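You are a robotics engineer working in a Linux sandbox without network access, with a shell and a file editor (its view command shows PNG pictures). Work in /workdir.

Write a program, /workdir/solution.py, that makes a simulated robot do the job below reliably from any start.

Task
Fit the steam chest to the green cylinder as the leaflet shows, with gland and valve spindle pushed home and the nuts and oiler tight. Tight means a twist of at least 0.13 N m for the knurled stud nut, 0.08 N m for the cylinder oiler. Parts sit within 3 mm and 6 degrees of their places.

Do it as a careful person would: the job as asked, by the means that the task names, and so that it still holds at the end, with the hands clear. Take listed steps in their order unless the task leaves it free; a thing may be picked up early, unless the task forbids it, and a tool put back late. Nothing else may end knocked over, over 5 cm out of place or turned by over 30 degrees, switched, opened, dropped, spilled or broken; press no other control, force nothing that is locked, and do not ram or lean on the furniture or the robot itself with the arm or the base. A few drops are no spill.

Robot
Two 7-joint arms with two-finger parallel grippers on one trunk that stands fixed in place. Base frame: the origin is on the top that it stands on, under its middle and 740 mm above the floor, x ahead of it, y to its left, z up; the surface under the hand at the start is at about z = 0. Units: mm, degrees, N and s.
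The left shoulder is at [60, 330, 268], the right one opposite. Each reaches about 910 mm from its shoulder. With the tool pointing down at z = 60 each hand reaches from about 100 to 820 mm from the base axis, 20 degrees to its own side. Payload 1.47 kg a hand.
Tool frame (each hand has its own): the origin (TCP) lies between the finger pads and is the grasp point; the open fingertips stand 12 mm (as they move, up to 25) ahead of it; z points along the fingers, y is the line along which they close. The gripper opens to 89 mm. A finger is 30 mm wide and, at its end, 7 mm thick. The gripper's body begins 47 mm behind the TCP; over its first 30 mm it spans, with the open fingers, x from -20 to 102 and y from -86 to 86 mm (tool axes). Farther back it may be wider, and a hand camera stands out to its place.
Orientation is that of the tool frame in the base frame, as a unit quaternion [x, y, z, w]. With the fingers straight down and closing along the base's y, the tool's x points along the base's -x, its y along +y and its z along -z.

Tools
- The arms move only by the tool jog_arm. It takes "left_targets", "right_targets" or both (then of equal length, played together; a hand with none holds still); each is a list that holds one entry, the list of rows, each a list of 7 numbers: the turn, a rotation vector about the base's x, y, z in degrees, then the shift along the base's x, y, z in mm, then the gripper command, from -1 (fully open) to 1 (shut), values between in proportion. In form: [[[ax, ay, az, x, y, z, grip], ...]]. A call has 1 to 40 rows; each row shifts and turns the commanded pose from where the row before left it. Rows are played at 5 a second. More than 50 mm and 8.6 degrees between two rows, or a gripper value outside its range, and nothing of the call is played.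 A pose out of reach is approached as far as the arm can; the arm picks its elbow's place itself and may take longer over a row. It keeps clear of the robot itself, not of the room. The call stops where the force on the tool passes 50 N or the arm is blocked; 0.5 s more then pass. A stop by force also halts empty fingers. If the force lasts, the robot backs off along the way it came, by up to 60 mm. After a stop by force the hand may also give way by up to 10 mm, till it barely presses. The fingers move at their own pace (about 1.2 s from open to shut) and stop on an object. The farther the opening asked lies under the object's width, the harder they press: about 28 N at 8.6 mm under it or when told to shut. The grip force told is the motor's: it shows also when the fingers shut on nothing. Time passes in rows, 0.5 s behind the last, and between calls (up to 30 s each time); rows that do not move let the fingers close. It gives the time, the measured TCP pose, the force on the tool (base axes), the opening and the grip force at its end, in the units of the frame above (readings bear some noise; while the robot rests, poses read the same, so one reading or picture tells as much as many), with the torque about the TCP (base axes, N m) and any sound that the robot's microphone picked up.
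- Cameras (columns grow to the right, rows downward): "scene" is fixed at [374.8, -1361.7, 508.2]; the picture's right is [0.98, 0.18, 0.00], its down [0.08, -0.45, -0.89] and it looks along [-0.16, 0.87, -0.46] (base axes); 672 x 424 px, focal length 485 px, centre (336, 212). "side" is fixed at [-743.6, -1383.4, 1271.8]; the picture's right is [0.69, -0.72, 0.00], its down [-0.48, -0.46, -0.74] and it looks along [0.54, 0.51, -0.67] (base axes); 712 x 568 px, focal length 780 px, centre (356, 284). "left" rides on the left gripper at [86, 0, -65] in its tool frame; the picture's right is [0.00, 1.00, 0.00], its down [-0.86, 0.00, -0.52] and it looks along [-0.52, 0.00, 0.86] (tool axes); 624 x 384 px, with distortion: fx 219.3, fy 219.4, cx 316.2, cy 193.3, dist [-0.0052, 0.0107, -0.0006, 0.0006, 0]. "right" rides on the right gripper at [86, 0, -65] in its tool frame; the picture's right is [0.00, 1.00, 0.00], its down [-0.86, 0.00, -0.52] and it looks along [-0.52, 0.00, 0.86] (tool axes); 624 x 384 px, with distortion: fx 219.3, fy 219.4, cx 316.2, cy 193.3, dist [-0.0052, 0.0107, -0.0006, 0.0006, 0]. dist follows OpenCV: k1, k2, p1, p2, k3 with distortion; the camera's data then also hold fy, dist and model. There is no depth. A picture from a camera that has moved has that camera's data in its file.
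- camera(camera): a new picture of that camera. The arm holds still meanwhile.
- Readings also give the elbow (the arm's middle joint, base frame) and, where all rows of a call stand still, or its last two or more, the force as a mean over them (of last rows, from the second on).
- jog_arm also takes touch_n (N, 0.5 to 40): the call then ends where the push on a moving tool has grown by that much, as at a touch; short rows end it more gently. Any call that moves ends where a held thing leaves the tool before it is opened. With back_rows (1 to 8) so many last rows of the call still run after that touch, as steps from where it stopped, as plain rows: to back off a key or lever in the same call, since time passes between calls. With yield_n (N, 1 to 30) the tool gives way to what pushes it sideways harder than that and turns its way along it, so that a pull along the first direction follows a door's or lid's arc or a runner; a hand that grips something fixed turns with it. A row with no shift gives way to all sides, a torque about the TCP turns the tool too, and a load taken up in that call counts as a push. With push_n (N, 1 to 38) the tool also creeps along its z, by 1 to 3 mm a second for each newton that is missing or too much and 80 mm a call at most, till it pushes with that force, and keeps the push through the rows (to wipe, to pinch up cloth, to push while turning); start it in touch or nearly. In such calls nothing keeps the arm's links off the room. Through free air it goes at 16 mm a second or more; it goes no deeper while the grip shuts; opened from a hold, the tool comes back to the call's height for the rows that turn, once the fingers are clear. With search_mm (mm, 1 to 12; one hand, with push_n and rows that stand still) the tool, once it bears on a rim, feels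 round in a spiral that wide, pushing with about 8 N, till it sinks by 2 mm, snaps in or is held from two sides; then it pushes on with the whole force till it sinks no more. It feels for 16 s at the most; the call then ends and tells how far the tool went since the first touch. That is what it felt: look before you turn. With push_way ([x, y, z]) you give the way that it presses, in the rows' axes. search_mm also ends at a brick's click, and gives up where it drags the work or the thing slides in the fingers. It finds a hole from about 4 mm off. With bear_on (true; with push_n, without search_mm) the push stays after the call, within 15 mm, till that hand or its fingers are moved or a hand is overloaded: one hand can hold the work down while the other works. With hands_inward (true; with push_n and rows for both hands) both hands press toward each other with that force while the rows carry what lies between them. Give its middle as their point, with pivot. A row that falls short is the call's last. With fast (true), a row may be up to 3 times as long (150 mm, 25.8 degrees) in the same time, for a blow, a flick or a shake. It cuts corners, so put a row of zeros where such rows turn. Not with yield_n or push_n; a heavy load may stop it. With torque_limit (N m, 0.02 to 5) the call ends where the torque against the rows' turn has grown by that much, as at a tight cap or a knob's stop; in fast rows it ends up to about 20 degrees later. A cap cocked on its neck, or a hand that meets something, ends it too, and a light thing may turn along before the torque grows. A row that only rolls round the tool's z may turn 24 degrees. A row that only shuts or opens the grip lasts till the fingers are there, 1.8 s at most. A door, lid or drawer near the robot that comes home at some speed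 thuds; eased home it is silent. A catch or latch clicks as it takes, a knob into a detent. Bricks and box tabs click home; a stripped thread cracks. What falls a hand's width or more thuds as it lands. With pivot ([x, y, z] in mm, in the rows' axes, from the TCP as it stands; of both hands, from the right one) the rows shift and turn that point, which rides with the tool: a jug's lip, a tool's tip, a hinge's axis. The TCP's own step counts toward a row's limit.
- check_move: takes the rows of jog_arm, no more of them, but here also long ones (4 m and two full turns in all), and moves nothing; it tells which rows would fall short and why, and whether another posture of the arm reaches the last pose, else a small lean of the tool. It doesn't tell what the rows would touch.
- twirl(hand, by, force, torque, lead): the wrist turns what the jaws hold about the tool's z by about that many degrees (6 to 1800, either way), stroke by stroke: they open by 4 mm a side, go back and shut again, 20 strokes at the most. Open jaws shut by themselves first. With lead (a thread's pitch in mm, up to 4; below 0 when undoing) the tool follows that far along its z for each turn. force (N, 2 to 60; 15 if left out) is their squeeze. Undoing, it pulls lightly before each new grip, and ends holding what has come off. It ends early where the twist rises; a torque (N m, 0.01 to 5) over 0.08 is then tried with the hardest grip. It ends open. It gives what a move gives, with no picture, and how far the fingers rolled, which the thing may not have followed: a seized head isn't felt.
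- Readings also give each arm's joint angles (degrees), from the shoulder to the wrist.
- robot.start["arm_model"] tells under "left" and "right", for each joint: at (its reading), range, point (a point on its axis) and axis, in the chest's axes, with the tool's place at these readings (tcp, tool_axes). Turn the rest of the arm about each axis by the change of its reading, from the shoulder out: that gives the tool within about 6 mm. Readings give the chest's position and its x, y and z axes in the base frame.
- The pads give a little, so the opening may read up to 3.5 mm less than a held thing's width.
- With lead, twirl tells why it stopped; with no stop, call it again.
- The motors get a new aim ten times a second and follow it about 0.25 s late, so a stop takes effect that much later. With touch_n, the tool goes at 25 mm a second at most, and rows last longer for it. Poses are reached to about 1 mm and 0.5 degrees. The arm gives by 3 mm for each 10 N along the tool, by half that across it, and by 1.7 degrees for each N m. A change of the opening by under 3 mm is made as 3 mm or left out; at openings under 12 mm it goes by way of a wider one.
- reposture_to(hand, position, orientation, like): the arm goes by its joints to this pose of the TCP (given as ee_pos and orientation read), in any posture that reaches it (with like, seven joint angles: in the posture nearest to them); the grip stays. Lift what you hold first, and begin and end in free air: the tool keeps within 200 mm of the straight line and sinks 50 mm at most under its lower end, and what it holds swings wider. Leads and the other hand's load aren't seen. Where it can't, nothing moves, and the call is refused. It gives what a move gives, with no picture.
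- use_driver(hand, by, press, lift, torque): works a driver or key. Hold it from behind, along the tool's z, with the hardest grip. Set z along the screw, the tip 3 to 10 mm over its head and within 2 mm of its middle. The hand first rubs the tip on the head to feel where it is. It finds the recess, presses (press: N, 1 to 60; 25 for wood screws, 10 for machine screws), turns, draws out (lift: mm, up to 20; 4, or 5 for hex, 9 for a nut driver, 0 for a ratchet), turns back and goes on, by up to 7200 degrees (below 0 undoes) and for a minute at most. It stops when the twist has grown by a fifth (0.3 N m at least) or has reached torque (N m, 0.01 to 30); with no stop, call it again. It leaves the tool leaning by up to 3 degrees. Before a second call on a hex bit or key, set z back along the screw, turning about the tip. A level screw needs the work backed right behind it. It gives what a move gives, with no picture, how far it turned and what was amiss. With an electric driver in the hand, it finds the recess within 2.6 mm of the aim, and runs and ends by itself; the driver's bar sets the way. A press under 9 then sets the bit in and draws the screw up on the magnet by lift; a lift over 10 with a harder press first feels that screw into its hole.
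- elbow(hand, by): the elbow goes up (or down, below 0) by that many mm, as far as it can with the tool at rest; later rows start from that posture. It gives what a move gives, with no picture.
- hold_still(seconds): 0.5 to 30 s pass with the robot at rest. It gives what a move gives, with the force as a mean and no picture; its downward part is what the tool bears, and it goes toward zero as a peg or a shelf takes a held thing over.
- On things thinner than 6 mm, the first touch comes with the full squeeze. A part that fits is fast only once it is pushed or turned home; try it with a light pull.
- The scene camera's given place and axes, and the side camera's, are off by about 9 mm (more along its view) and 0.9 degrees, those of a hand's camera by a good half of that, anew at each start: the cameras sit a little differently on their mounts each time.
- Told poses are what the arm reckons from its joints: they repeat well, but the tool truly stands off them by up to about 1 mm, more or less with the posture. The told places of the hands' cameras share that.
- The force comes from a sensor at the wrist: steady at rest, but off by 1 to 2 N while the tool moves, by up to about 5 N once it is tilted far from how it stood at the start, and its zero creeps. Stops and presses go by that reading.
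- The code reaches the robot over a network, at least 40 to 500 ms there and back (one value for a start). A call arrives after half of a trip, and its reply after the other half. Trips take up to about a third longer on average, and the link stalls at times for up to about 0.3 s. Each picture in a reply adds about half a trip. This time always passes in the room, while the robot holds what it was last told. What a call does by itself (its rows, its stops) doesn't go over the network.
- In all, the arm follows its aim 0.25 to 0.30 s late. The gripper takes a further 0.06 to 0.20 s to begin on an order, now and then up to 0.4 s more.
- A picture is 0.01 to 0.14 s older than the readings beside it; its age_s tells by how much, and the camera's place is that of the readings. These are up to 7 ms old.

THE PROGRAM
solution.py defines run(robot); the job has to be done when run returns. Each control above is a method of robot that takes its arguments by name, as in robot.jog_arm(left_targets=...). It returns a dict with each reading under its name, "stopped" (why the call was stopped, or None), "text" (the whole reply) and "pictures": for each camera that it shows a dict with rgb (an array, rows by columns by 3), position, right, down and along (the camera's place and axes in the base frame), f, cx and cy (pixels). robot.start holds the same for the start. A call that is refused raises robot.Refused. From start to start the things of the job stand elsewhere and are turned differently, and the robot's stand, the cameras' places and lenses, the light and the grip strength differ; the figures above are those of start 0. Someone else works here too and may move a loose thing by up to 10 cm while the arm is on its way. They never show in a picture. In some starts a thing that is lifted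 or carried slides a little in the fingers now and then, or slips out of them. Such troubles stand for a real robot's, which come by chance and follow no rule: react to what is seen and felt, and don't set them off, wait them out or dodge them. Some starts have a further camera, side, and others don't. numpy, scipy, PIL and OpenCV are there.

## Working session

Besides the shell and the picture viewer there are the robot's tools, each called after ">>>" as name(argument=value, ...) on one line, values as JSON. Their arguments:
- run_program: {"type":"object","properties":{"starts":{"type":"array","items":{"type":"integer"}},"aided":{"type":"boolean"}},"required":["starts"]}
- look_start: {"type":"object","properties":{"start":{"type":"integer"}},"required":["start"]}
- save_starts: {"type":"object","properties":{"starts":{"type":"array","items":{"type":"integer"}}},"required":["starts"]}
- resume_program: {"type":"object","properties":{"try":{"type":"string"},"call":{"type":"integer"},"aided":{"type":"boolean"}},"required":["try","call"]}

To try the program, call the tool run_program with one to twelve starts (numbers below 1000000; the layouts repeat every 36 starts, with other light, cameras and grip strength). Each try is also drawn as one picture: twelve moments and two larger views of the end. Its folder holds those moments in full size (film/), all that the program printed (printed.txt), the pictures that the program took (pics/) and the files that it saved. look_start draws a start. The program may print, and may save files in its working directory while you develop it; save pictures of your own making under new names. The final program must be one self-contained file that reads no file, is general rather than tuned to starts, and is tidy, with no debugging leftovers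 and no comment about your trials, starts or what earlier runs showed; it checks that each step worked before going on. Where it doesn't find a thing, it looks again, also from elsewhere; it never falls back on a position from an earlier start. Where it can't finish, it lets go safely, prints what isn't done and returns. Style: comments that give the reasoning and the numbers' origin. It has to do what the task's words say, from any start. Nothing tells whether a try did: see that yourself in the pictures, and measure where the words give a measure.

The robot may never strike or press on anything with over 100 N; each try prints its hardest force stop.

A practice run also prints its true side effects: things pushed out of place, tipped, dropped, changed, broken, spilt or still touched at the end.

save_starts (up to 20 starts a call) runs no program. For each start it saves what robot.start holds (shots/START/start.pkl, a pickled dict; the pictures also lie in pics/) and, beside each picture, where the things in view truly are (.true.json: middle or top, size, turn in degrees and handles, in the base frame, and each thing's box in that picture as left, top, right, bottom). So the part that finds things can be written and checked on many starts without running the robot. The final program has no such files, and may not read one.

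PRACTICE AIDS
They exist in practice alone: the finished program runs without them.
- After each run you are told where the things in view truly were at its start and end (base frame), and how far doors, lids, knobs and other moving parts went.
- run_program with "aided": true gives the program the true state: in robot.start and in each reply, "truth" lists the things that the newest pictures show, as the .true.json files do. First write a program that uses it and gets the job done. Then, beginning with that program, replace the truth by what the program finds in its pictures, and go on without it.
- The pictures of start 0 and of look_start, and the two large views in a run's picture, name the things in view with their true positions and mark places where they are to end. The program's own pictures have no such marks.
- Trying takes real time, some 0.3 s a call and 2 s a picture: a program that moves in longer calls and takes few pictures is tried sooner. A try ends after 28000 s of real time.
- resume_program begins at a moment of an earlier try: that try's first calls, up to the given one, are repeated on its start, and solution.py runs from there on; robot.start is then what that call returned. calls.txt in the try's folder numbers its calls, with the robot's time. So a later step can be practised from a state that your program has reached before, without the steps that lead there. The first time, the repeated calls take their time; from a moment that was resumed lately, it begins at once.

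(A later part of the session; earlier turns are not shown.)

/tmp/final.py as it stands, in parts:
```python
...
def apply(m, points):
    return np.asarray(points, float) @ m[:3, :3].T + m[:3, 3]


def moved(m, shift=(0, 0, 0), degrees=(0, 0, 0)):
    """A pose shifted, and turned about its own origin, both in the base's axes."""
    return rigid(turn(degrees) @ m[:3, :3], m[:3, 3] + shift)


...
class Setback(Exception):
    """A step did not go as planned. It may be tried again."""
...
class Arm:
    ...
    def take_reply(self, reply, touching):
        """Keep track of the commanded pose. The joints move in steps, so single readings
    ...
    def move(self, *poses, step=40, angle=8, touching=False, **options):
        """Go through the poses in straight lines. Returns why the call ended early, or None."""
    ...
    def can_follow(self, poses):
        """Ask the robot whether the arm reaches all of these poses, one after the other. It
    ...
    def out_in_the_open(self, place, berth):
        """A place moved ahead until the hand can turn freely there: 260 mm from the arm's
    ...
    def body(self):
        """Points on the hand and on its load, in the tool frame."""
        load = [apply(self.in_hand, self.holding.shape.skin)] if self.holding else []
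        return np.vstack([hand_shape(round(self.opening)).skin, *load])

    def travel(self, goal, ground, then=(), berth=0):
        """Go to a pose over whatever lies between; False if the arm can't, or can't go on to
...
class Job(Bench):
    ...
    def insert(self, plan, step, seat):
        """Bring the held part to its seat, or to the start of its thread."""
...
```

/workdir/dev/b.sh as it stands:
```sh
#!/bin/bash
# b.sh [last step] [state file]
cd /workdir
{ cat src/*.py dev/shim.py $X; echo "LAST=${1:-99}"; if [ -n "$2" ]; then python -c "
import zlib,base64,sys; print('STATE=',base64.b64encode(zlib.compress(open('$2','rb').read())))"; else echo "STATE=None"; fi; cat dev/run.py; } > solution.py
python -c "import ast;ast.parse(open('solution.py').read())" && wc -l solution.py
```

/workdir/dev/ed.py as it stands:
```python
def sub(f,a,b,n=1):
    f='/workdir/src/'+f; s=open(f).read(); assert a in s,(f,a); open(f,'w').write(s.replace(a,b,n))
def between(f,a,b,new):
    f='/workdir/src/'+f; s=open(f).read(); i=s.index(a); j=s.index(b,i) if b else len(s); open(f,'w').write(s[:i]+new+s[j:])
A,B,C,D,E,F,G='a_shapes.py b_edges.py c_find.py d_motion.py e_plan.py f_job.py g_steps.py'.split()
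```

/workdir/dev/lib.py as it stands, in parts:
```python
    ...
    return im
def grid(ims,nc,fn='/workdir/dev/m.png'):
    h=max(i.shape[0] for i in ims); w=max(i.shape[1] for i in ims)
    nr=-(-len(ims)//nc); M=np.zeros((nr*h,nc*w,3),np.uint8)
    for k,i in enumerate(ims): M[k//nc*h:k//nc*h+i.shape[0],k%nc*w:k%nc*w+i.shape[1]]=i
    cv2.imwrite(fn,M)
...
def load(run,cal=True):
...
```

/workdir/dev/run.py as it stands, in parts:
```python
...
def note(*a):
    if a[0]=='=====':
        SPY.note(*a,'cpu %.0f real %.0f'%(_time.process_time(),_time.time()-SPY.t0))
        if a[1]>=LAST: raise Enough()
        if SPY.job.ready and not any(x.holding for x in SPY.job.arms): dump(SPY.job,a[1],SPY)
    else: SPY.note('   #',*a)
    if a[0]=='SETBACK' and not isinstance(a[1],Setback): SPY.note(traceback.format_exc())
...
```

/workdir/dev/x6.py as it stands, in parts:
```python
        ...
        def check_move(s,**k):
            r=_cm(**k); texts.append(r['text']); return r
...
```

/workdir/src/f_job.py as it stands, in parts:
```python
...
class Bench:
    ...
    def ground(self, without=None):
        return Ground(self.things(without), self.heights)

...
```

```bash
cd /workdir && awk '/===== 3/{f=1} f' runs/071_start1257/log.txt | cut -c1-260 | head -70
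```

```text
===== 3 the chest cpu 41 real 285
129 check left 5 left hand would fall short: row 5 (row 5: joint 1, 2 at its end (1 is at the shoulder); short by 31.0 mm and 0.0 degrees; another posture of the arm reaches the last pose
130 check left 5 left hand would fall short: row 5 (row 5: joint 1, 2 at its end (1 is at the shoulder); short by 12.0 mm and 0.0 degrees; another posture of the arm reaches the last pose
131 check left 5 every row is in reach
132 238s jog_a l 13  [146.7 108.8  93.3 162.1  20.    0. ] e [-0.2 -1.4  1.1] F [0.5, -0.1, -0.2] T [0.03, 0.09, 0.01] w 88.3 J7 -10.1 el 407  
133 camera left
134 240s jog_a l 1  [146.7 108.9  93.3 162.1  20.    0. ] e [-0.1 -0.6  0.5] F [0.6, -0.1, -0.3] T [0.04, 0.11, 0.01] w 71.5 J7 -10.1 el 407  
135 check left 10 left hand would fall short: row 8, 9, 10 (row 8: joint 1, 2 at its end (1 is at the shoulder); short by 16.0 mm and 0.0 degrees; another posture of the arm reaches the la
136 check left 11 every row is in reach
137 244s jog_a l 14  [ 84.2 128.1  81.8 127.   20.   -0.2] e [ 0.3  0.7 -0.3] F [0.2, 0.0, -0.3] T [0.05, 0.03, 0.0] w 71.5 J7 -37.9 el 259  
138 camera left
139 check left 2 every row is in reach
140 246s jog_a l 1  [ 83.6 127.1  81.7 127.   20.2   0.2] e [ 0.2 -0.  -0.4] F [0.3, 0.0, -0.5] T [0.04, 0.06, 0.0] w 71.5 J7 -38.0 el 261  
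   # grasp chest (array([0., 1., 0.]), 58)  [ 83.44 127.14  27.06 127.14  20.     0.  ] 0.0
141 250s jog_a l 14 {'touch_n': 6} [ 85.2 126.4  28.  127.   20.3   0.1] e [ 1.8 -0.7  0.9] F [0.5, -0.3, -0.2] T [0.05, 0.08, 0.01] w 71.5 J7 -40.0 el 135  
142 251s jog_a l 1  [ 85.3 126.5  28.1 127.1  20.3   0.1] e [ 1.5 -0.5  0.9] F [0.9, 0.2, 0.0] T [0.06, 0.07, 0.06] w 58.1 J7 -39.9 el 135  
143 252s jog_a l 2  [ 83.6 127.4  31.3 127.   20.2   0.2] e [-0.2  0.4 -1.9] F [0.2, -0.1, -7.0] T [0.04, 0.03, 0.0] w 58.1 J7 -40.1 el 137  
144 254s jog_a l 4  [ 83.6 127.7  59.3 127.1  20.    0.1] e [-0.2  0.7  0.1] F [0.2, -0.1, -6.8] T [0.03, 0.04, 0.0] w 58.1 J7 -41.1 el 183  
145 check left 11 left hand would fall short: row 2 (row 2: the arm would meet the robot's body; short by 33.0 mm and 0.0 degrees; another posture of the arm reaches the last pose)
146 check left 13 left hand would fall short: row 2 (row 2: the arm would meet the robot's body; short by 70.0 mm and 0.0 degrees; another posture of the arm reaches the last pose)
147 check left 15 left hand would fall short: row 2 (row 2: the arm would meet the robot's body; short by 68.0 mm and 0.0 degrees; another posture of the arm reaches the last pose)
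   # SETBACK the left arm finds no way
===== 3 the chest cpu 42 real 299
148 check left 1 every row is in reach
149 255s jog_a l 1  [ 84.8 125.   58.  127.2  20.1   0.1] e [ 0.4 -0.8 -0.1] F [0.6, -0.1, -6.5] T [0.03, 0.07, 0.02] w 58.1 J7 -40.7 el 191  
150 camera left
151 257s jog_a l 5 {'touch_n': 6} [ 83.9 124.2  33.  127.6  20.   -0.2] e [ 0.1 -0.9 -0.3] F [0.6, -0.3, -6.6] T [0.04, 0.06, 0.02] w 58.1 J7 -38.9 el 152  
152 259s jog_a l 7 {'touch_n': 2} [ 84.  124.2  28.6 127.6  20.   -0.2] e [ 0.2 -0.9  2.3] F [-0.1, -0.2, -6.5] T [0.03, -0.02, -0.01] w 58.1 J7 -38.9 el 136 stopped in row 7 (left hand): the force on the tool changed by as much as was asked; the commanded p 
153 261s jog_a l 1  [ 84.1 124.2  28.6 127.6  20.   -0.2] e [0.1 0.  0. ] F [0.3, -0.1, -0.3] T [0.03, 0.06, 0.02] w 69.6 J7 -38.9 el 137  
154 262s jog_a l 3  [ 83.1 125.1  37.4 127.6  20.   -0. ] e [-0.9  0.9 -1.2] F [0.5, 0.0, -0.5] T [0.04, 0.09, 0.02] w 69.6 J7 -39.3 el 156  
155 264s jog_a l 3  [ 83.9 125.5  72.8 127.6  19.9   0. ] e [ 0.   1.4 -0.8] F [0.3, -0.5, -0.3] T [0.09, 0.07, 0.0] w 69.6 J7 -40.9 el 198  
156 check left 9 left hand would fall short: row 2 (row 2: the arm would meet the robot's body; short by 61.0 mm and 0.0 degrees; another posture of the arm reaches the last pose)
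157 check left 7 left hand would fall short: row 2 (row 2: the arm would meet the robot's body; short by 56.0 mm and 0.0 degrees; another posture of the arm reaches the last pose)
158 check left 7 left hand would fall short: row 2 (row 2: the arm would meet the robot's body; short by 56.0 mm and 0.0 degrees; another posture of the arm reaches the last pose)
159 check left 6 left hand would fall short: row 2 (row 2: the arm would meet the robot's body; short by 56.0 mm and 0.0 degrees; another posture of the arm reaches the last pose)
160 check left 5 left hand would fall short: row 2 (row 2: the arm would meet the robot's body; short by 56.0 mm and 0.0 degrees; another posture of the arm reaches the last pose)
161 check left 6 left hand would fall short: row 2 (row 2: the arm would meet the robot's body; short by 56.0 mm and 0.0 degrees; another posture of the arm reaches the last pose)
162 check left 9 left hand would fall short: row 2 (row 2: the arm would meet the robot's body; short by 59.0 mm and 0.0 degrees; another posture of the arm reaches the last pose)
163 check left 7 left hand would fall short: row 2 (row 2: the arm would meet the robot's body; short by 56.0 mm and 0.0 degrees; another posture of the arm reaches the last pose)
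164 check left 6 left hand would fall short: row 2 (row 2: the arm would meet the robot's body; short by 56.0 mm and 0.0 degrees; another posture of the arm reaches the last pose)
165 check left 7 left hand would fall short: row 2 (row 2: the arm would meet the robot's body; short by 56.0 mm and 0.0 degrees; another posture of the arm reaches the last pose)
166 check left 7 left hand would fall short: row 2 (row 2: the arm would meet the robot's body; short by 56.0 mm and 0.0 degrees; another posture of the arm reaches the last pose)
167 check left 9 left hand would fall short: row 2 (row 2: the arm would meet the robot's body; short by 57.0 mm and 0.0 degrees; another posture of the arm reaches the last pose)
168 check left 7 left hand would fall short: row 2 (row 2: the arm would meet the robot's body; short by 56.0 mm and 0.0 degrees; another posture of the arm reaches the last pose)
169 check left 6 left hand would fall short: row 2 (row 2: the arm would meet the robot's body; short by 56.0 mm and 0.0 degrees; another posture of the arm reaches the last pose)
170 check left 6 left hand would fall short: row 2 (row 2: the arm would meet the robot's body; short by 56.0 mm and 0.0 degrees; another posture of the arm reaches the last pose)
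171 check left 12 left hand would fall short: row 2 (row 2: the arm would meet the robot's body; short by 56.0 mm and 0.0 degrees; another posture of the arm reaches the last pose)
172 check left 17 left hand would fall short: row 3 (row 3: the arm would meet the robot's body; short by 46.0 mm and 0.0 degrees; another posture of the arm reaches the last pose)
173 check left 17 left hand would fall short: row 3 (row 3: the arm would meet the robot's body; short by 69.0 mm and 0.0 degrees; another posture of the arm reaches the last pose)
   # SETBACK the left arm finds no way
===== 3 the chest cpu 42 real 311
174 check left 10 left hand would fall short: row 3 (row 3: the arm would meet the robot's body; short by 68.0 mm and 0.0 degrees; another posture of the arm reaches the last pose)
175 check left 8 left hand would fall short: row 3 (row 3: the arm would meet the robot's body; short by 64.0 mm and 0.0 degrees; another posture of the arm reaches the last pose)
176 check left 8 left hand would fall short: row 3 (row 3: the arm would meet the robot's body; short by 64.0 mm and 0.0 degrees; another posture of the arm reaches the last pose)
177 check left 7 left hand would fall short: row 3 (row 3: the arm would meet the robot's body; short by 64.0 mm and 0.0 degrees; another posture of the arm reaches the last pose)
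178 check left 6 left hand would fall short: row 3 (row 3: the arm would meet the robot's body; short by 64.0 mm and 0.0 degrees; another posture of the arm reaches the last pose)
179 check left 7 left hand would fall short: row 3 (row 3: the arm would meet the robot's body; short by 64.0 mm and 0.0 degrees; another posture of the arm reaches the last pose)
180 check left 10 left hand would fall short: row 3 (row 3: the arm would meet the robot's body; short by 43.0 mm and 0.0 degrees; another posture of the arm reaches the last pose)
181 check left 8 left hand would fall short: row 3 (row 3: the arm would meet the robot's body; short by 64.0 mm and 0.0 degrees; another posture of the arm reaches the last pose)
182 check left 7 left hand would fall short: row 3 (row 3: the arm would meet the robot's body; short by 64.0 mm and 0.0 degrees; another posture of the arm reaches the last pose)
183 check left 8 left hand would fall short: row 3 (row 3: the arm would meet the robot's body; short by 64.0 mm and 0.0 degrees; another posture of the arm reaches the last pose)
184 check left 8 left hand would fall short: row 3 (row 3: the arm would meet the robot's body; short by 64.0 mm and 0.0 degrees; another posture of the arm reaches the last pose)
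185 check left 10 left hand would fall short: row 3 (row 3: the arm would meet the robot's body; short by 64.0 mm and 0.0 degrees; another posture of the arm reaches the last pose)
186 check left 8 left hand would fall short: row 3 (row 3: the arm would meet the robot's body; short by 64.0 mm and 0.0 degrees; another posture of the arm reaches the last pose)
187 check left 7 left hand would fall short: row 3 (row 3: the arm would meet the robot's body; short by 64.0 mm and 0.0 degrees; another posture of the arm reaches the last pose)
188 check left 7 left hand would fall short: row 3 (row 3: the arm would meet the robot's body; short by 64.0 mm and 0.0 degrees; another posture of the arm reaches the last pose)
189 check left 13 left hand would fall short: row 3 (row 3: the arm would meet the robot's body; short by 64.0 mm and 0.0 degrees; another posture of the arm reaches the last pose)
190 check left 17 left hand would fall short: row 3 (row 3: the arm would meet the robot's body; short by 46.0 mm and 0.0 degrees; another posture of the arm reaches the last pose)
191 check left 17 left hand would fall short: row 3 (row 3: the arm would meet the robot's body; short by 70.0 mm and 0.0 degrees; another posture of the arm reaches the last pose)
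   # SETBACK the left arm finds no way
```

```bash
cd /workdir && cat src/d_motion.py
```

```text
# ------------------------------------------------------------------------------------------
# Moving the arms
# ------------------------------------------------------------------------------------------
class Setback(Exception):
    """A step did not go as planned. It may be tried again."""


class FellShort(Setback):
    """The arm did not get where it was sent."""


DOWN = pose(pitch=180)
WRIST = 247             # how far the last joint lies behind the TCP
COLUMNS = np.array([(60, 330), (60, -330)])     # the arms stand on these, under their shoulders


def tool_pose(xyz, yaw, lean=0, roll=0):
    """Fingers down. At yaw 0 the camera is on the side of -x; a lean lowers the camera."""
    return pose(xyz, yaw, -lean, roll) @ DOWN


def attitude(tool):
    """Yaw, lean and roll, as tool_pose takes them."""
    m = tool @ DOWN
    return np.degrees([np.arctan2(m[1, 0], m[0, 0]), np.arcsin(np.clip(m[2, 0], -1, 1)),
                       np.arctan2(m[2, 1], m[2, 2])])


class Ground:
    """The height of all that stands on the bench, on a millimetre grid. The hands come from
    above, so this is all that is needed to keep them clear."""
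    CORNER, SIZE = np.array([-300, -1300]), np.array([1200, 2600])
    RING = np.array([(0, 0)] + [(np.cos(a), np.sin(a)) for a in np.arange(8) * np.pi / 4])

    def __init__(self, things, heights=None):
        self.z = np.zeros(self.SIZE, np.float32)
        solids = [apply(t.pose, corners) for t in things for _, corners, _ in t.shape.solids]
        for corners in sorted(solids, key=lambda c: c[:, 2].max()):
            cells = ((corners[:, :2] - self.CORNER)[:, ::-1] * 16).astype(np.int32)
            cv2.fillConvexPoly(self.z, cv2.convexHull(cells), corners[:, 2].max(), shift=4)
        if heights is not None:
            np.maximum(self.z, heights, out=self.z)

    def height(self, points, margin=0):
        """The greatest height within margin of each point."""
        cells = points[..., None, :2] + margin * self.RING - self.CORNER + 0.5
        i, j = np.moveaxis(np.clip(cells, 0, self.SIZE - 1).astype(int), -1, 0)
        return self.z[i, j].max(-1)

    def room(self, points, margin):
        """How far the points may sink, if they keep margin away from things sideways."""
        return (points[..., 2] - self.height(points, margin)).min(-1)


def column_gap(points):
    return norm(points[..., None, :2] - COLUMNS, axis=-1).min(-1)


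def nearness(points):
    """A cost for points near the robot itself. check_move keeps the hand 66 to 82 mm from a
    column's axis, by direction. The mast has a round foot, and a plate that juts out."""
    x, y, z = np.moveaxis(points, -1, 0)
    mast = (z < 115) & ((np.hypot(x, y) < 53) | (z > 75) & (x < 83) & (np.abs(y) < 32))
    gap = column_gap(points).min(-1)
    return np.where(mast.any(-1) | (gap < 62), np.inf, np.maximum(0, 88 - gap) ** 2 / 4)


class Arm:
    CRUISE = 200        # an empty hand's height: 25 mm of finger and 15 to spare over the oiler

    def __init__(self, robot, side):
        self.robot, self.side, self.reply = robot, side, robot.start
        model = robot.start["arm_model"][side]
        self.shoulder = np.add(robot.start["chest position"], model["point"][0])
        self.roll_sign = np.sign(np.dot(model["axis"][6], model["tool_axes"][2]))
        self.told_mount = inv(self.tool) @ camera_pose(robot.start["pictures"][side])
        self.mount_error, self.calibrated = np.eye(4), False
        self.mat_colour = np.array([-0.25, 0, 4.4])     # as View.colours last measured it
        self.aim, self.landings = self.tool, 1      # the pose that the motors were last told
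        self.opening = FULL_OPENING
        self.holding = self.in_hand = None          # a Thing, and its pose in the tool frame
        self.held_width = self.taken_from = None    # as it was taken: the opening, and its pose
        self.way_out = None                         # from a seat: the pose to withdraw to
        self.parked = False
        self.miss = 0.0         # along its y: by how much it has proved to misplace the valve

    @property
    def tool(self):
        rotation = Rotation.from_quat(self.reply[self.side + "_orientation"]).as_matrix()
        return rigid(rotation, self.reply[self.side + "_ee_pos"])

    @property
    def width(self):
        return self.reply[self.side + "_width"]

    @property
    def force(self):
        return np.array(self.reply[self.side + "_force"], float)

    @property
    def wrench(self):
        """The force and the torque on the tool."""
        return np.array([self.force, self.reply[self.side + "_wrist_torque"]], float)

    @property
    def roll(self):
        """The last joint's angle, counted about the tool's z."""
        return self.roll_sign * self.reply[self.side + "_joint angles"][6]

    def look(self):
        return View(self.robot.camera(camera=self.side)["pictures"][self.side], self)

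    def rows(self, start, poses, step, angle):
        grip = float(np.clip(1 - 2 * self.opening / FULL_OPENING, -1, 1))
        rows = []
        for a, b in zip([start] + poses, poses):
            shift, degrees = difference(a, b)
            count = max(1, int(np.ceil(max(norm(shift) / step, norm(degrees) / angle) - 1e-6)))
            rows += [[*map(float, np.r_[degrees, shift] / count), grip]] * count
        return rows

    def take_reply(self, reply, touching):
        """Keep track of the commanded pose. The joints move in steps, so single readings
        scatter by 0.3 mm about it; in free air their running mean tells it better."""
        self.reply, self.parked = reply, False
        shift, degrees = difference(self.aim, self.tool)
        fell_short = not touching and (norm(shift) > 4 or norm(degrees) > 2)
        if reply["stopped"] or fell_short:
            self.aim, self.landings = self.tool, 0
        elif not touching:
            self.landings = min(self.landings + 1, 5)
            self.aim = moved(self.aim, shift / self.landings, degrees / self.landings)
        if self.holding:
            self.holding.pose = self.tool @ self.in_hand
            if "left the tool" in (reply["stopped"] or "") or self.width < self.held_width - 6:
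                part, self.holding = self.holding, None
                part.lost = True
                raise Setback(f"the {part.kind} slipped out of the fingers")
        if "passed its limit" in (reply["stopped"] or ""):
            if self.holding and self.way_out is None:       # the load may have hooked on to it
                self.way_out = moved(self.tool, 20 * Z)
            raise Setback("the hand met something")
        if "leant on" in reply["text"] and not touching:
            raise FellShort("the arm met something")
        if fell_short and not reply["stopped"]:
            raise FellShort("the arm fell short of its aim")

    def move(self, *poses, step=40, angle=8, touching=False, **options):
        """Go through the poses in straight lines. Returns why the call ended early, or None."""
        rows = self.rows(self.aim, list(poses), step, angle)
        for first in range(0, len(rows), 40):
            for row in rows[first:first + 40]:
                self.aim = moved(self.aim, row[3:6], row[:3])
            reply = self.robot.jog_arm(**{self.side + "_targets": [rows[first:first + 40]]},
                                       **options)
            self.take_reply(reply, touching)
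            if reply["stopped"]:
                return reply["stopped"]
        return None

    def shift(self, by, **options):
        return self.move(moved(self.aim, by), **options)

    def true_up(self, goal):
        """The arm stops up to 1 mm off its aim; take that out, as far as the readings show it."""
        for _ in range(3):
            shift = (goal - self.tool)[:3, 3] * (1, 1, 0)
            if norm(shift) > 0.35:
                self.shift(np.clip(0.8 * shift, -1, 1), touching=True)

    def press(self, poses, newtons, way, **options):
        """Go through poses while the robot's force control keeps up a push along a way."""
        stopped = self.move(*poses, push_n=newtons, push_way=[float(c) for c in way],
                            touching=True, **options)
        self.aim = moved(self.aim, ((self.tool - self.aim)[:3, 3] @ way) * way)
        return stopped

    def wiggle(self, way, radius):
        """Push a part lightly along a way while it circles three times, out and back in, and
        rocks a little, so that it passes over the place where it drops in."""
        a = unit(np.cross(way, Y if abs(way[2]) > 0.5 else Z))
        b, phases = np.cross(way, a), np.linspace(0, np.pi, 25)[1:]
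        self.press([moved(self.aim, radius * abs(np.sin(t)) ** 0.7
                          * (np.cos(6 * t) * a + np.sin(6 * t) * b), 0.4 * np.sin(10 * t) * way)
                    for t in phases], 3, way)

    def relax(self, zero, way, turning=True):
        """Follow what has pushed the tool across a way, or twisted it, since the wrench read
        zero. The arm gives by 1.5 to 3 mm for 10 N, and by 1.7 degrees for each N m."""
        force, torque = self.wrench - zero
        force, torque = force - (force @ way) * way, (torque @ way) * way * turning
        if norm(force) > 1 or norm(torque) > 0.08:
            self.move(moved(self.aim, np.clip(0.2 * force, -2, 2), 1.7 * torque), touching=True)

    def grip(self, opening):
        self.opening = float(np.clip(opening, 0, FULL_OPENING))
        self.move(self.aim, touching=True)

    def twirl(self, degrees, twist, pitch):
        """Screw down what is between the fingers. Returns after how many degrees it took the
        twist; infinite if it never did."""
        self.holding = None
        self.take_reply(self.robot.twirl(hand=self.side, by=degrees, force=20, torque=twist,
                                         lead=pitch), touching=True)
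        self.aim, self.opening = self.tool, self.width
        took_twist = "rose to the torque" in (self.reply["stopped"] or "")
        return self.reply["fingers rolled"] if took_twist else np.inf

    def can_follow(self, poses):
        """Ask the robot whether the arm reaches all of these poses, one after the other. It
        takes the fingers as they stand, so empty ones first close as far as they are meant to."""
        if not self.holding and self.width > self.opening + 5:
            self.grip(self.opening)
        for step in (60, 120, 240):     # check_move takes long rows, but no more than 40
            kept = [self.aim]
            for here, following in zip(poses, poses[1:]):
                (shift, degrees), onward = difference(kept[-1], here), difference(here, following)
                corner = min(norm(shift), norm(onward[0])) > 3 and \
                    angle_between(shift, onward[0]) > 50
                if corner or norm(shift) + 2 * norm(degrees) > step:
                    kept.append(here)
            if len(kept) <= 40:
                rows = self.rows(self.aim, kept[1:] + poses[-1:], 1e4, 180)
                try:
                    reply = self.robot.check_move(**{self.side + "_targets": [rows]})
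                except self.robot.Refused:
                    return False
                return "fall short" not in reply["text"]
        return False

    def usual_roll(self, tool):
        """About where the last joint stands at a pose, with the elbow up."""
        return wrap(heading(tool[:3, 3] - self.shoulder) + 180 - attitude(tool)[0])

    def out_in_the_open(self, place, berth):
        """A place moved ahead until the hand can turn freely there: 260 mm from the arm's
        own column, 200 mm from the other arm's and from the mast at the origin, plus berth."""
        place = np.array(place, float)
        x, y = self.shoulder[:2]
        for column_x, column_y, radius in ((x, y, 260), (x, -y, 200), (0, 0, 200)):
            radius += berth
            if abs(place[1] - column_y) < radius:
                place[0] = max(place[0], column_x + np.sqrt(radius ** 2
                                                            - (place[1] - column_y) ** 2))
        return place

    def routes(self, goal, ground, berth):
        """Lists of poses that lead to a goal, one for each way round that the wrist may have.
        The hand leaves the columns before it turns, and keeps 15 mm clear of the ground. With
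        a wider berth, or if it leans far, it stands upright in between."""
        a, b = (np.r_[m[:3, 3], attitude(m)] for m in (self.aim, goal))
        usual = self.roll + wrap(self.usual_roll(self.aim) - self.roll)
        swing = wrap(heading(b[:3] - self.shoulder) - heading(a[:3] - self.shoulder))
        final = self.usual_roll(goal)
        finals = [f for f in (final, final - 360 * np.sign(final)) if abs(f) < 215]
        for final in sorted(finals, key=lambda f: abs(f - usual) * (abs(f) < 185) + 9 * abs(f)
                            * (abs(f) >= 185)):
            b[3] = a[3] + swing - (final - usual)
            turning = abs(b[3] - a[3]) > 30
            stops, open_legs = [a, b], []
            if turning or berth or norm(b[:2] - a[:2]) > 110:
                leave, enter = (self.out_in_the_open(end, berth) for end in (a, b))
                upright = [g * (1, 1, 1, 1, 0, 0) if berth or turning and abs(g[4]) > 22 else g
                           for g in (leave, enter)]
                stops, open_legs = [a, leave, *upright, enter, b], [1, 2, 3]
            places, in_the_open = [a], [False]
            for leg, (p, q) in enumerate(zip(stops, stops[1:])):
                count = int(np.ceil(max(norm((q - p)[:2]) / 36, norm((q - p)[3:]) / 7.6)))
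                for t in np.arange(1, count + 1) / max(count, 1):
                    place = p + (q - p) * t
                    places.append(self.out_in_the_open(place, berth) if leg in open_legs else place)
                    in_the_open.append(leg in open_legs)
            places = np.array(places)
            places[:, 2] = self.heights(places, np.array(in_the_open), a[2], b[2], ground)
            poses = [tool_pose(p[:3], *p[3:]) for p in places]
            yield poses[int(places[0, 2] < a[2] + 1):] + [goal] * int(
                places[-1, 2] > b[2] + 0.01 or len(places) == 1)

    def heights(self, places, in_the_open, first, last, ground):
        """The tool's height along a way. The arm cuts corners by some 30 mm, so it rises that
        much ahead of a high thing, and it does not dip between two of them. A load is carried
        low, so that it can't fall far."""
        body, cruise = self.body(), 0 if self.holding else self.CRUISE
        run = np.r_[0, np.cumsum(norm(np.diff(places[:, :2], axis=0), axis=1))]
        needed = np.array([15 - ground.room(apply(tool_pose(p[:3] * (1, 1, 0), *p[3:]), body), 15)
                           for p in places])
        apart = np.abs(run[:, None] - run)
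        z = (needed - 1.5 * np.maximum(apart - 36, 0)).max(1)
        z[[0, -1]] = needed[[0, -1]]
        climb = np.minimum(first + 1.5 * run, last + 1.5 * (run[-1] - run))
        z = np.maximum(z, np.where(in_the_open, np.minimum(climb, cruise), 0))
        z = np.maximum(z, np.maximum(first - 1.2 * run, last - 1.2 * (run[-1] - run)))
        return np.minimum(np.maximum.accumulate(z), np.maximum.accumulate(z[::-1])[::-1])

    def body(self):
        """Points on the hand and on its load, in the tool frame."""
        load = [apply(self.in_hand, self.holding.shape.skin)] if self.holding else []
        return np.vstack([hand_shape(round(self.opening)).skin, *load])

    def travel(self, goal, ground, then=(), berth=0):
        """Go to a pose over whatever lies between; False if the arm can't, or can't go on to
        the poses in then."""
        for poses in self.routes(goal, ground, berth):
            if self.can_follow(poses + list(then)):
                way = [self.aim] + poses
                try:
                    stopped = self.move(*poses, step=49, angle=8.5)
                except FellShort:
                    # It keeps farther from the robot than the check foresaw: back out again.
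                    reached = np.argmin([norm(np.r_[difference(self.tool, at)]) for at in way])
                    self.move(*way[reached::-1][:5], touching=True)
                    self.aim = self.tool
                    return False
                if stopped:
                    raise Setback(stopped)
                return True
        return False

    def strain(self, tool):
        """How awkward a pose is likely to be for this arm; infinite if it is out of reach."""
        return self.strain_at(apply(tool, -WRIST * Z)) + 0.6 * max(0, abs(self.usual_roll(tool)) - 140)

    def strain_at(self, wrist):
        """The same for a place of the last joint. That reaches 724 mm from the shoulder, and
        check_move lets it come no nearer than some 190 mm to either column's axis; to its own,
        140 mm once it is 70 mm above the shoulder."""
        wrist = wrist - self.shoulder
        radius = norm(wrist[:2])
        stretch = np.hypot(radius - 76, wrist[2]) + 76
        # The forearm also has to pass the mast, and the other arm's column with its bulky joints.
        mast, other = (norm(foot - np.clip(foot @ wrist[:2] / radius ** 2, 0, 1) * wrist[:2])
                       for foot in ((-50, 0) - self.shoulder[:2], -2 * self.shoulder[:2] * (0, 1)))
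        if stretch > 730 or min(radius + np.clip(0.6 * wrist[2], 0, 40), other) < 180 or mast < 80:
            return np.inf
        return (0.6 * max(0, 250 - radius) + 0.3 * max(0, stretch - 620) + 0.02 * radius
                + 0.8 * max(0, 160 - mast) + 0.6 * max(0, 260 - other))
```

```bash
cd /workdir && ls runs/071_start1257/*.pkl | grep "/s0"; sed -n '128,146p' runs/071_start1257/calls.txt | cut -c1-200; grep -h "el [0-9]*" -o runs/071_start12*/log.txt | awk '{print int($2/50)*50}' | sort -n | uniq -c; python - <<'EOF'
import pickle
s=pickle.load(open('/workdir/shots/0/start.pkl','rb'))
print(s['arm_model']['left']['range'])
EOF
grep -n "elbow" src/*.py
```

```text
runs/071_start1257/s02_76.pkl
runs/071_start1257/s02_84.pkl
runs/071_start1257/s03_128.pkl
runs/071_start1257/s03_173.pkl
runs/071_start1257/s03_191.pkl
runs/071_start1257/s03_209.pkl
runs/071_start1257/s03_227.pkl
runs/071_start1257/s03_245.pkl
runs/071_start1257/s03_263.pkl
runs/071_start1257/s03_281.pkl
runs/071_start1257/s03_299.pkl
128 233.7 s camera
129 234.1 s check_move
130 234.3 s check_move
131 234.4 s check_move
132 238.5 s jog_arm
133 238.6 s camera
134 240.3 s jog_arm
135 240.4 s check_move
136 240.7 s check_move
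137 244.1 s jog_arm
138 244.3 s camera
139 244.8 s check_move
140 245.8 s jog_arm
141 249.5 s jog_arm
142 251.1 s jog_arm
143 252.1 s jog_arm
144 253.6 s jog_arm
145 253.8 s check_move
146 253.9 s check_move
      5 100
      5 150
      6 200
     16 250
     64 300
    114 350
    220 400
    557 450
   1896 500
   1716 550
[[-175.0, 175.0], [-116.0, 118.0], [-175.0, 175.0], [-3.0, 181.0], [-175.0, 175.0], [-95.0, 178.0], [-175.0, 175.0]]
src/d_motion.py:234:        """About where the last joint stands at a pose, with the elbow up."""
```

```bash
cd /workdir && for f in runs/0[5-7]*/log.txt; do n=$(grep -c "finds no way" $f); m=$(grep -o " el [0-9]*" $f | awk '$2<300' | wc -l); if [ $n -gt 0 -o $m -gt 0 ]; then echo $f noway $n lowelbow $m $(grep -o " el [0-9]*" $f | awk '{print $2}' | sort -n | head -1); fi; done
```

```text
runs/051_start10/log.txt noway 0 lowelbow 2 269
runs/053_start11/log.txt noway 0 lowelbow 1 244
runs/053_start16/log.txt noway 0 lowelbow 5 275
runs/053_start21/log.txt noway 0 lowelbow 7 274
runs/053_start22/log.txt noway 0 lowelbow 1 227
runs/054_start23/log.txt noway 1 lowelbow 0 349
runs/054_start25/log.txt noway 0 lowelbow 1 296
runs/059_start1033/log.txt noway 0 lowelbow 56 220
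runs/060_start1097/log.txt noway 0 lowelbow 14 205
runs/062_start1116/log.txt noway 0 lowelbow 56 250
runs/062_start1120/log.txt noway 0 lowelbow 57 215
runs/062_start1123/log.txt noway 0 lowelbow 12 211
runs/068_start1152/log.txt noway 0 lowelbow 23 268
runs/068_start1173/log.txt noway 0 lowelbow 18 284
runs/068_start1178/log.txt noway 0 lowelbow 12 248
runs/068_start1179/log.txt noway 0 lowelbow 81 198
runs/071_start1249/log.txt noway 0 lowelbow 10 215
runs/071_start1250/log.txt noway 0 lowelbow 9 262
runs/071_start1251/log.txt noway 0 lowelbow 1 288
runs/071_start1257/log.txt noway 10 lowelbow 12 135
```

```bash
cd /workdir && cat > dev/x17.py <<'EOF'
def _exp(robot):
    side='left'
    def show(tag,r): print(tag, np.round(r['left_ee_pos'],1), 'el', r['left_elbow'], 'J', r['left_joint angles'], r['stopped'], [l for l in r['text'].split('\n') if not l.startswith(('left','right','chest','clock'))])
    def chk(tag,rows):
        r=robot.check_move(left_targets=[[[*map(float,x),1.0*-0.08] for x in rows]]); print('   ',tag,r['text'][:150].replace('\n',' '))
    def probe():
        chk('up60',[[0,0,0,0,0,60]]); chk('up140',[[0,0,0,0,0,140]])
        for up in (0,60,140):
            chk('up%d x140'%up,[[0,0,0,0,0,up],[0,0,0,140,0,0]])
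        chk('x140 yaw35',[[0,0,35,140,0,0]])
        chk('x140 yaw-35',[[0,0,-35,140,0,0]])
        chk('x100 y-70',[[0,0,0,100,-70,0]])
        chk('x100 y70',[[0,0,0,100,70,0]])
    show('start',robot.hold_still(seconds=.5)); probe()
    show('elbow',robot.elbow(hand=side,by=300)); probe()
    show('x',robot.jog_arm(left_targets=[[[0,0,0,20,0,0,-0.08]]*2]))
    show('elbow',robot.elbow(hand=side,by=300)); probe()
def run(robot): _exp(robot)
EOF
{ echo "import numpy as np"; cat dev/x17.py; } > solution.py; grep -n "def grip" -A3 src/d_motion.py | head -5; grep -n FULL_OPENING src/[abc]*.py | head -3
```

```text
197:    def grip(self, opening):
198-        self.opening = float(np.clip(opening, 0, FULL_OPENING))
199-        self.move(self.aim, touching=True)
200-
src/a_shapes.py:384:FULL_OPENING = 89
```

>>> resume_program(try="071_start1257", call=144, aided=true)

```text
start 1257: the program ran to its end; ended at 262 s after 31 calls; force stops 0; side effects: sc chest is still touched; picture: runs/072_start1257/film.png
truly, at the start (base frame, mm): copper gasket middle [239.0, 314.0, 21.0], turned -79.0 degrees; steam chest middle [81.0, 131.0, 13.0], turned 127.0 degrees; slide valve middle [451.0, 191.0, 11.0], turned -150.0 degrees; brass gland middle [457.0, -23.0, 10.0], turned -30.0 degrees; valve spindle middle [260.0, -171.0, 25.0], turned -74.0 degrees; copper gasket middle [334.0, 331.0, 21.0], turned -79.0 degrees; chest cover middle [408.0, 82.0, 13.0], turned 107.0 degrees; cylinder oiler middle [122.0, -242.0, 12.0], turned -42.0 degrees; knurled stud nut middle [366.0, -122.0, 6.0], turned 61.0 degrees; knurled stud nut middle [175.0, -52.0, 6.0], turned 174.0 degrees; knurled stud nut middle [205.0, 157.0, 6.0], turned 108.0 degrees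; knurled stud nut middle [200.0, 62.0, 6.0], turned 73.0 degrees; green cylinder middle [296.0, -4.0, 65.0], turned -90.0 degrees; spindle rest middle [260.0, -174.0, 14.0], turned -74.0 degrees; leaflet middle [610.0, 48.0, 133.0], turned -90.0 degrees; gasket rack middle [287.0, 323.0, 10.0], turned -79.0 degrees
truly, at the end (base frame, mm): copper gasket middle [296.0, 15.0, 79.0], turned 90.0 degrees; steam chest middle [120.0, 132.0, 44.0], turned 127.0 degrees; slide valve middle [295.0, 15.0, 89.0], turned -91.0 degrees; brass gland middle [457.0, -23.0, 10.0], turned -30.0 degrees; valve spindle middle [260.0, -171.0, 25.0], turned -74.0 degrees; copper gasket middle [334.0, 331.0, 21.0], turned -79.0 degrees; chest cover middle [408.0, 82.0, 13.0], turned 107.0 degrees; cylinder oiler middle [122.0, -242.0, 12.0], turned -42.0 degrees; knurled stud nut middle [366.0, -122.0, 6.0], turned 61.0 degrees; knurled stud nut middle [175.0, -52.0, 6.0], turned 174.0 degrees; knurled stud nut middle [205.0, 157.0, 6.0], turned 108.0 degrees; knurled stud nut middle [200.0, 62.0, 6.0], turned 73.0 degrees; green cylinder middle [296.0, -4.0, 65.0], turned -90.0 degrees; gasket rack middle [286.0, 323.0, 10.0], turned -79.0 degrees; idler gear middle [131.0, -640.0, 19.0], turned -73.0 degrees; double gear middle [6.0, -635.0, 19.0], turned -56.0 degrees
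y 66.0 mm and 0.0 degrees; another posture of the arm reaches th
    up140 x140 left hand would fall short: row 2 (row 2: the arm would meet the robot's body; short by 47.0 mm and 0.0 degrees; another posture of the arm reaches th
    x140 yaw35 left hand would fall short: row 1 (row 1: the arm would meet the robot's body; short by 63.0 mm and 16.0 degrees; another posture of the arm reaches t
    x140 yaw-35 left hand would fall short: row 1 (row 1: the arm would meet the robot's body; short by 21.0 mm and 5.0 degrees; another posture of the arm reaches th
    x100 y-70 left hand would fall short: row 1 (row 1: the arm would meet the robot's body; short by 53.0 mm and 0.0 degrees; another posture of the arm reaches th
    x100 y70 every row is in reach
elbow [ 84.5 126.6  59.6] el [-218.8, 250.9, 200.0] J [174.4, 105.3, -100.6, 156.5, 73.1, 124.2, -40.1] None []
    up60 every row is in reach
    up140 every row is in reach
    up0 x140 left hand would fall short: row 2 (row 2: the arm would meet the robot's body; short by 57.0 mm and 0.0 degrees; another posture of the arm reaches th
    up60 x140 left hand would fall short: row 2 (row 2: the arm would meet the robot's body; short by 58.0 mm and 0.0 degrees; another posture of the arm reaches th
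    up140 x140 left hand would fall short: row 2 (row 2: the arm would meet the robot's body; short by 45.0 mm and 0.0 degrees; another posture of the arm reaches th
    x140 yaw35 left hand would fall short: row 1 (row 1: the arm would meet the robot's body; short by 64.0 mm and 16.0 degrees; another posture of the arm reaches t
    x140 yaw-35 left hand would fall short: row 1 (row 1: the arm would meet the robot's body; short by 22.0 mm and 6.0 degrees; another posture of the arm reaches th
    x100 y-70 left hand would fall short: row 1 (row 1: the arm would meet the robot's body; short by 53.0 mm and 0.0 degrees; another posture of the arm reaches th
    x100 y70 every row is in reach
x [123.6 127.4  59.7] el [-209.0, 209.1, 228.2] J [165.8, 99.5, -99.6, 154.5, 70.8, 117.4, -46.5] None []
elbow [123.7 126.8  60. ] el [-167.0, 260.1, 447.1] J [175.3, 54.6, -102.4, 158.1, 53.7, 79.1, -29.5] None []
    up60 every row is in reach
    up140 every row is in reach
    up0 x140 every row is in reach
    up60 x140 every row is in reach
    up140 x140 every row is in reach
    x140 yaw35 every row is in reach
    x140 yaw-35 every row is in reach
    x100 y-70 every row is in reach
    x100 y70 every row is in reach
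```

```bash
cd /workdir && cat > /tmp/e4.py <<'EOF'
import sys; sys.path.insert(0,'/workdir/dev')
from ed import *
sub(D,'''                    raise Setback(stopped)
                return True
        return False
''','''                    raise Setback(stopped)
                return True
        return self.get_free(ground) and self.travel(goal, ground, then, berth)

    def get_free(self, ground):
        """Close to the robot, the elbow may be forced down behind it, and then bar the way out.
        If so, the hand edges ahead and the elbow is raised. Returns whether that was done."""
        def way(shift):
            room = min(ground.room(apply(moved(self.aim, t * shift), self.body()), 15)
                       for t in np.linspace(0, 1, 9))
            return [moved(self.aim, max(15 - room, 0) * Z + t * shift) for t in (0, 1)]

        ahead = self.out_in_the_open(self.aim[:3, 3], 0)[0] - self.aim[0, 3]
        if ahead > 10 and not self.can_follow(way(ahead * X)):
            for poses in map(way, (40 * X, 30 * (X + Y), 30 * (X - Y))):
                if self.can_follow(poses):
                    note("get_free")
                    self.move(*poses)
                    self.take_reply(self.robot.elbow(hand=self.side, by=300), touching=True)
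                    return True
        return False
''')
EOF
python /tmp/e4.py && dev/b.sh 4 runs/071_start1257/s03_128.pkl; for s in 1252 1255 1256 1247; do echo $s; grep "=====\|SETBACK" runs/071_start$s/log.txt | cut -c1-100 | tr '\n' '|' | sed 's/=====//g; s/cpu [0-9]* //g'; echo; done
```

```text
2762 solution.py
1252
 1 the first gasket real 0| 2 the slide valve real 240| 3 the chest real 280| 4 the gland real 453| 5 the valve spindle real 560| 6 the second gasket real 623|   # SETBACK the gasket is not in its place| 6 the second gasket real 685| 7 the cover real 714| 8 nut 1 real 784| 9 nut 2 real 1386| 10 nut 3 real 1974| 11 nut 4 real 2706| 12 the oiler real 3530| 12 the valve spindle real 3839|
1255
 1 the first gasket real 0| 2 the slide valve real 211| 3 the chest real 247| 4 the gland real 321| 5 the valve spindle real 367| 6 the second gasket real 444|   # SETBACK the gasket is not in its place| 6 the second gasket real 492| 7 the cover real 525| 8 nut 1 real 604| 9 nut 2 real 1186| 10 nut 3 real 1678| 11 nut 4 real 2426| 12 the oiler real 3260| 12 the valve spindle real 3461|
1256
 1 the first gasket real 0| 2 the slide valve real 239| 3 the chest real 295| 4 the gland real 358| 5 the valve spindle real 409| 6 the second gasket real 500| 7 the cover real 560| 8 nut 1 real 600| 9 nut 2 real 1063| 10 nut 3 real 1492| 11 nut 4 real 1828| 12 the oiler real 2178| 12 the valve spindle real 2454|
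1247
 1 the first gasket real 0| 2 the slide valve real 239|   # SETBACK the valve is not in its place| 2 the slide valve real 299|   # SETBACK the valve is not in its place| 2 the slide valve real 350|   # SETBACK the valve slipped out of the fingers| 2 the slide valve real 367|   # SETBACK the valve is jammed| 2 the slide valve real 489|   # SETBACK the valve is not in its place| 2 the slide valve real 554| 3 the chest real 597| 4 the gland real 652| 5 the valve spindle real 766| 6 the second gasket real 845| 7 the cover real 920|   # SETBACK the cover slipped out of the fingers| 7 the cover real 932|   # SETBACK the cover is not where it was| 7 the cover real 1020| 8 nut 1 real 1102| 9 nut 2 real 1440| 10 nut 3 real 1764| 11 nut 4 real 2267| 12 the oiler real 2655|   # SETBACK the oiler is jammed| 12 the oiler real 2891| 12 the valve spindle real 3080|
```

>>> resume_program(try="071_start1257", call=128, aided=true)

```text
start 1257: the program ran to its end; ended at 296 s after 44 calls; force stops 0; side effects: none; picture: runs/073_start1257/film.png
truly, at the start (base frame, mm): copper gasket middle [239.0, 314.0, 21.0], turned -79.0 degrees; steam chest middle [81.0, 131.0, 13.0], turned 127.0 degrees; slide valve middle [451.0, 191.0, 11.0], turned -150.0 degrees; brass gland middle [457.0, -23.0, 10.0], turned -30.0 degrees; valve spindle middle [260.0, -171.0, 25.0], turned -74.0 degrees; copper gasket middle [334.0, 331.0, 21.0], turned -79.0 degrees; chest cover middle [408.0, 82.0, 13.0], turned 107.0 degrees; cylinder oiler middle [122.0, -242.0, 12.0], turned -42.0 degrees; knurled stud nut middle [366.0, -122.0, 6.0], turned 61.0 degrees; knurled stud nut middle [175.0, -52.0, 6.0], turned 174.0 degrees; knurled stud nut middle [205.0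, 157.0, 6.0], turned 108.0 degrees; knurled stud nut middle [200.0, 62.0, 6.0], turned 73.0 degrees; green cylinder middle [296.0, -4.0, 65.0], turned -90.0 degrees; spindle rest middle [260.0, -174.0, 14.0], turned -74.0 degrees; leaflet middle [610.0, 48.0, 133.0], turned -90.0 degrees; gasket rack middle [287.0, 323.0, 10.0], turned -79.0 degrees
truly, at the end (base frame, mm): copper gasket middle [296.0, 15.0, 79.0], turned 90.0 degrees; steam chest middle [296.0, 16.0, 93.0], turned -90.0 degrees; slide valve middle [296.0, 15.0, 89.0], turned -90.0 degrees; brass gland middle [457.0, -23.0, 10.0], turned -30.0 degrees; valve spindle middle [260.0, -171.0, 25.0], turned -74.0 degrees; copper gasket middle [334.0, 331.0, 21.0], turned -79.0 degrees; chest cover middle [408.0, 82.0, 13.0], turned 107.0 degrees; cylinder oiler middle [122.0, -242.0, 12.0], turned -42.0 degrees; knurled stud nut middle [366.0, -122.0, 6.0], turned 61.0 degrees; knurled stud nut middle [175.0, -52.0, 6.0], turned 174.0 degrees; knurled stud nut middle [205.0, 157.0, 6.0], turned 108.0 degrees; knurled stud nut middle [200.0, 62.0, 6.0], turned 73.0 degrees; green cylinder middle [296.0, -4.0, 65.0], turned -90.0 degrees; spindle rest middle [260.0, -174.0, 14.0], turned -74.0 degrees; idler gear middle [131.0, -640.0, 19.0], turned -73.0 degrees; leaflet middle [610.0, 48.0, 133.0], turned -90.0 degrees
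295 s; real 65 cpu 2
```

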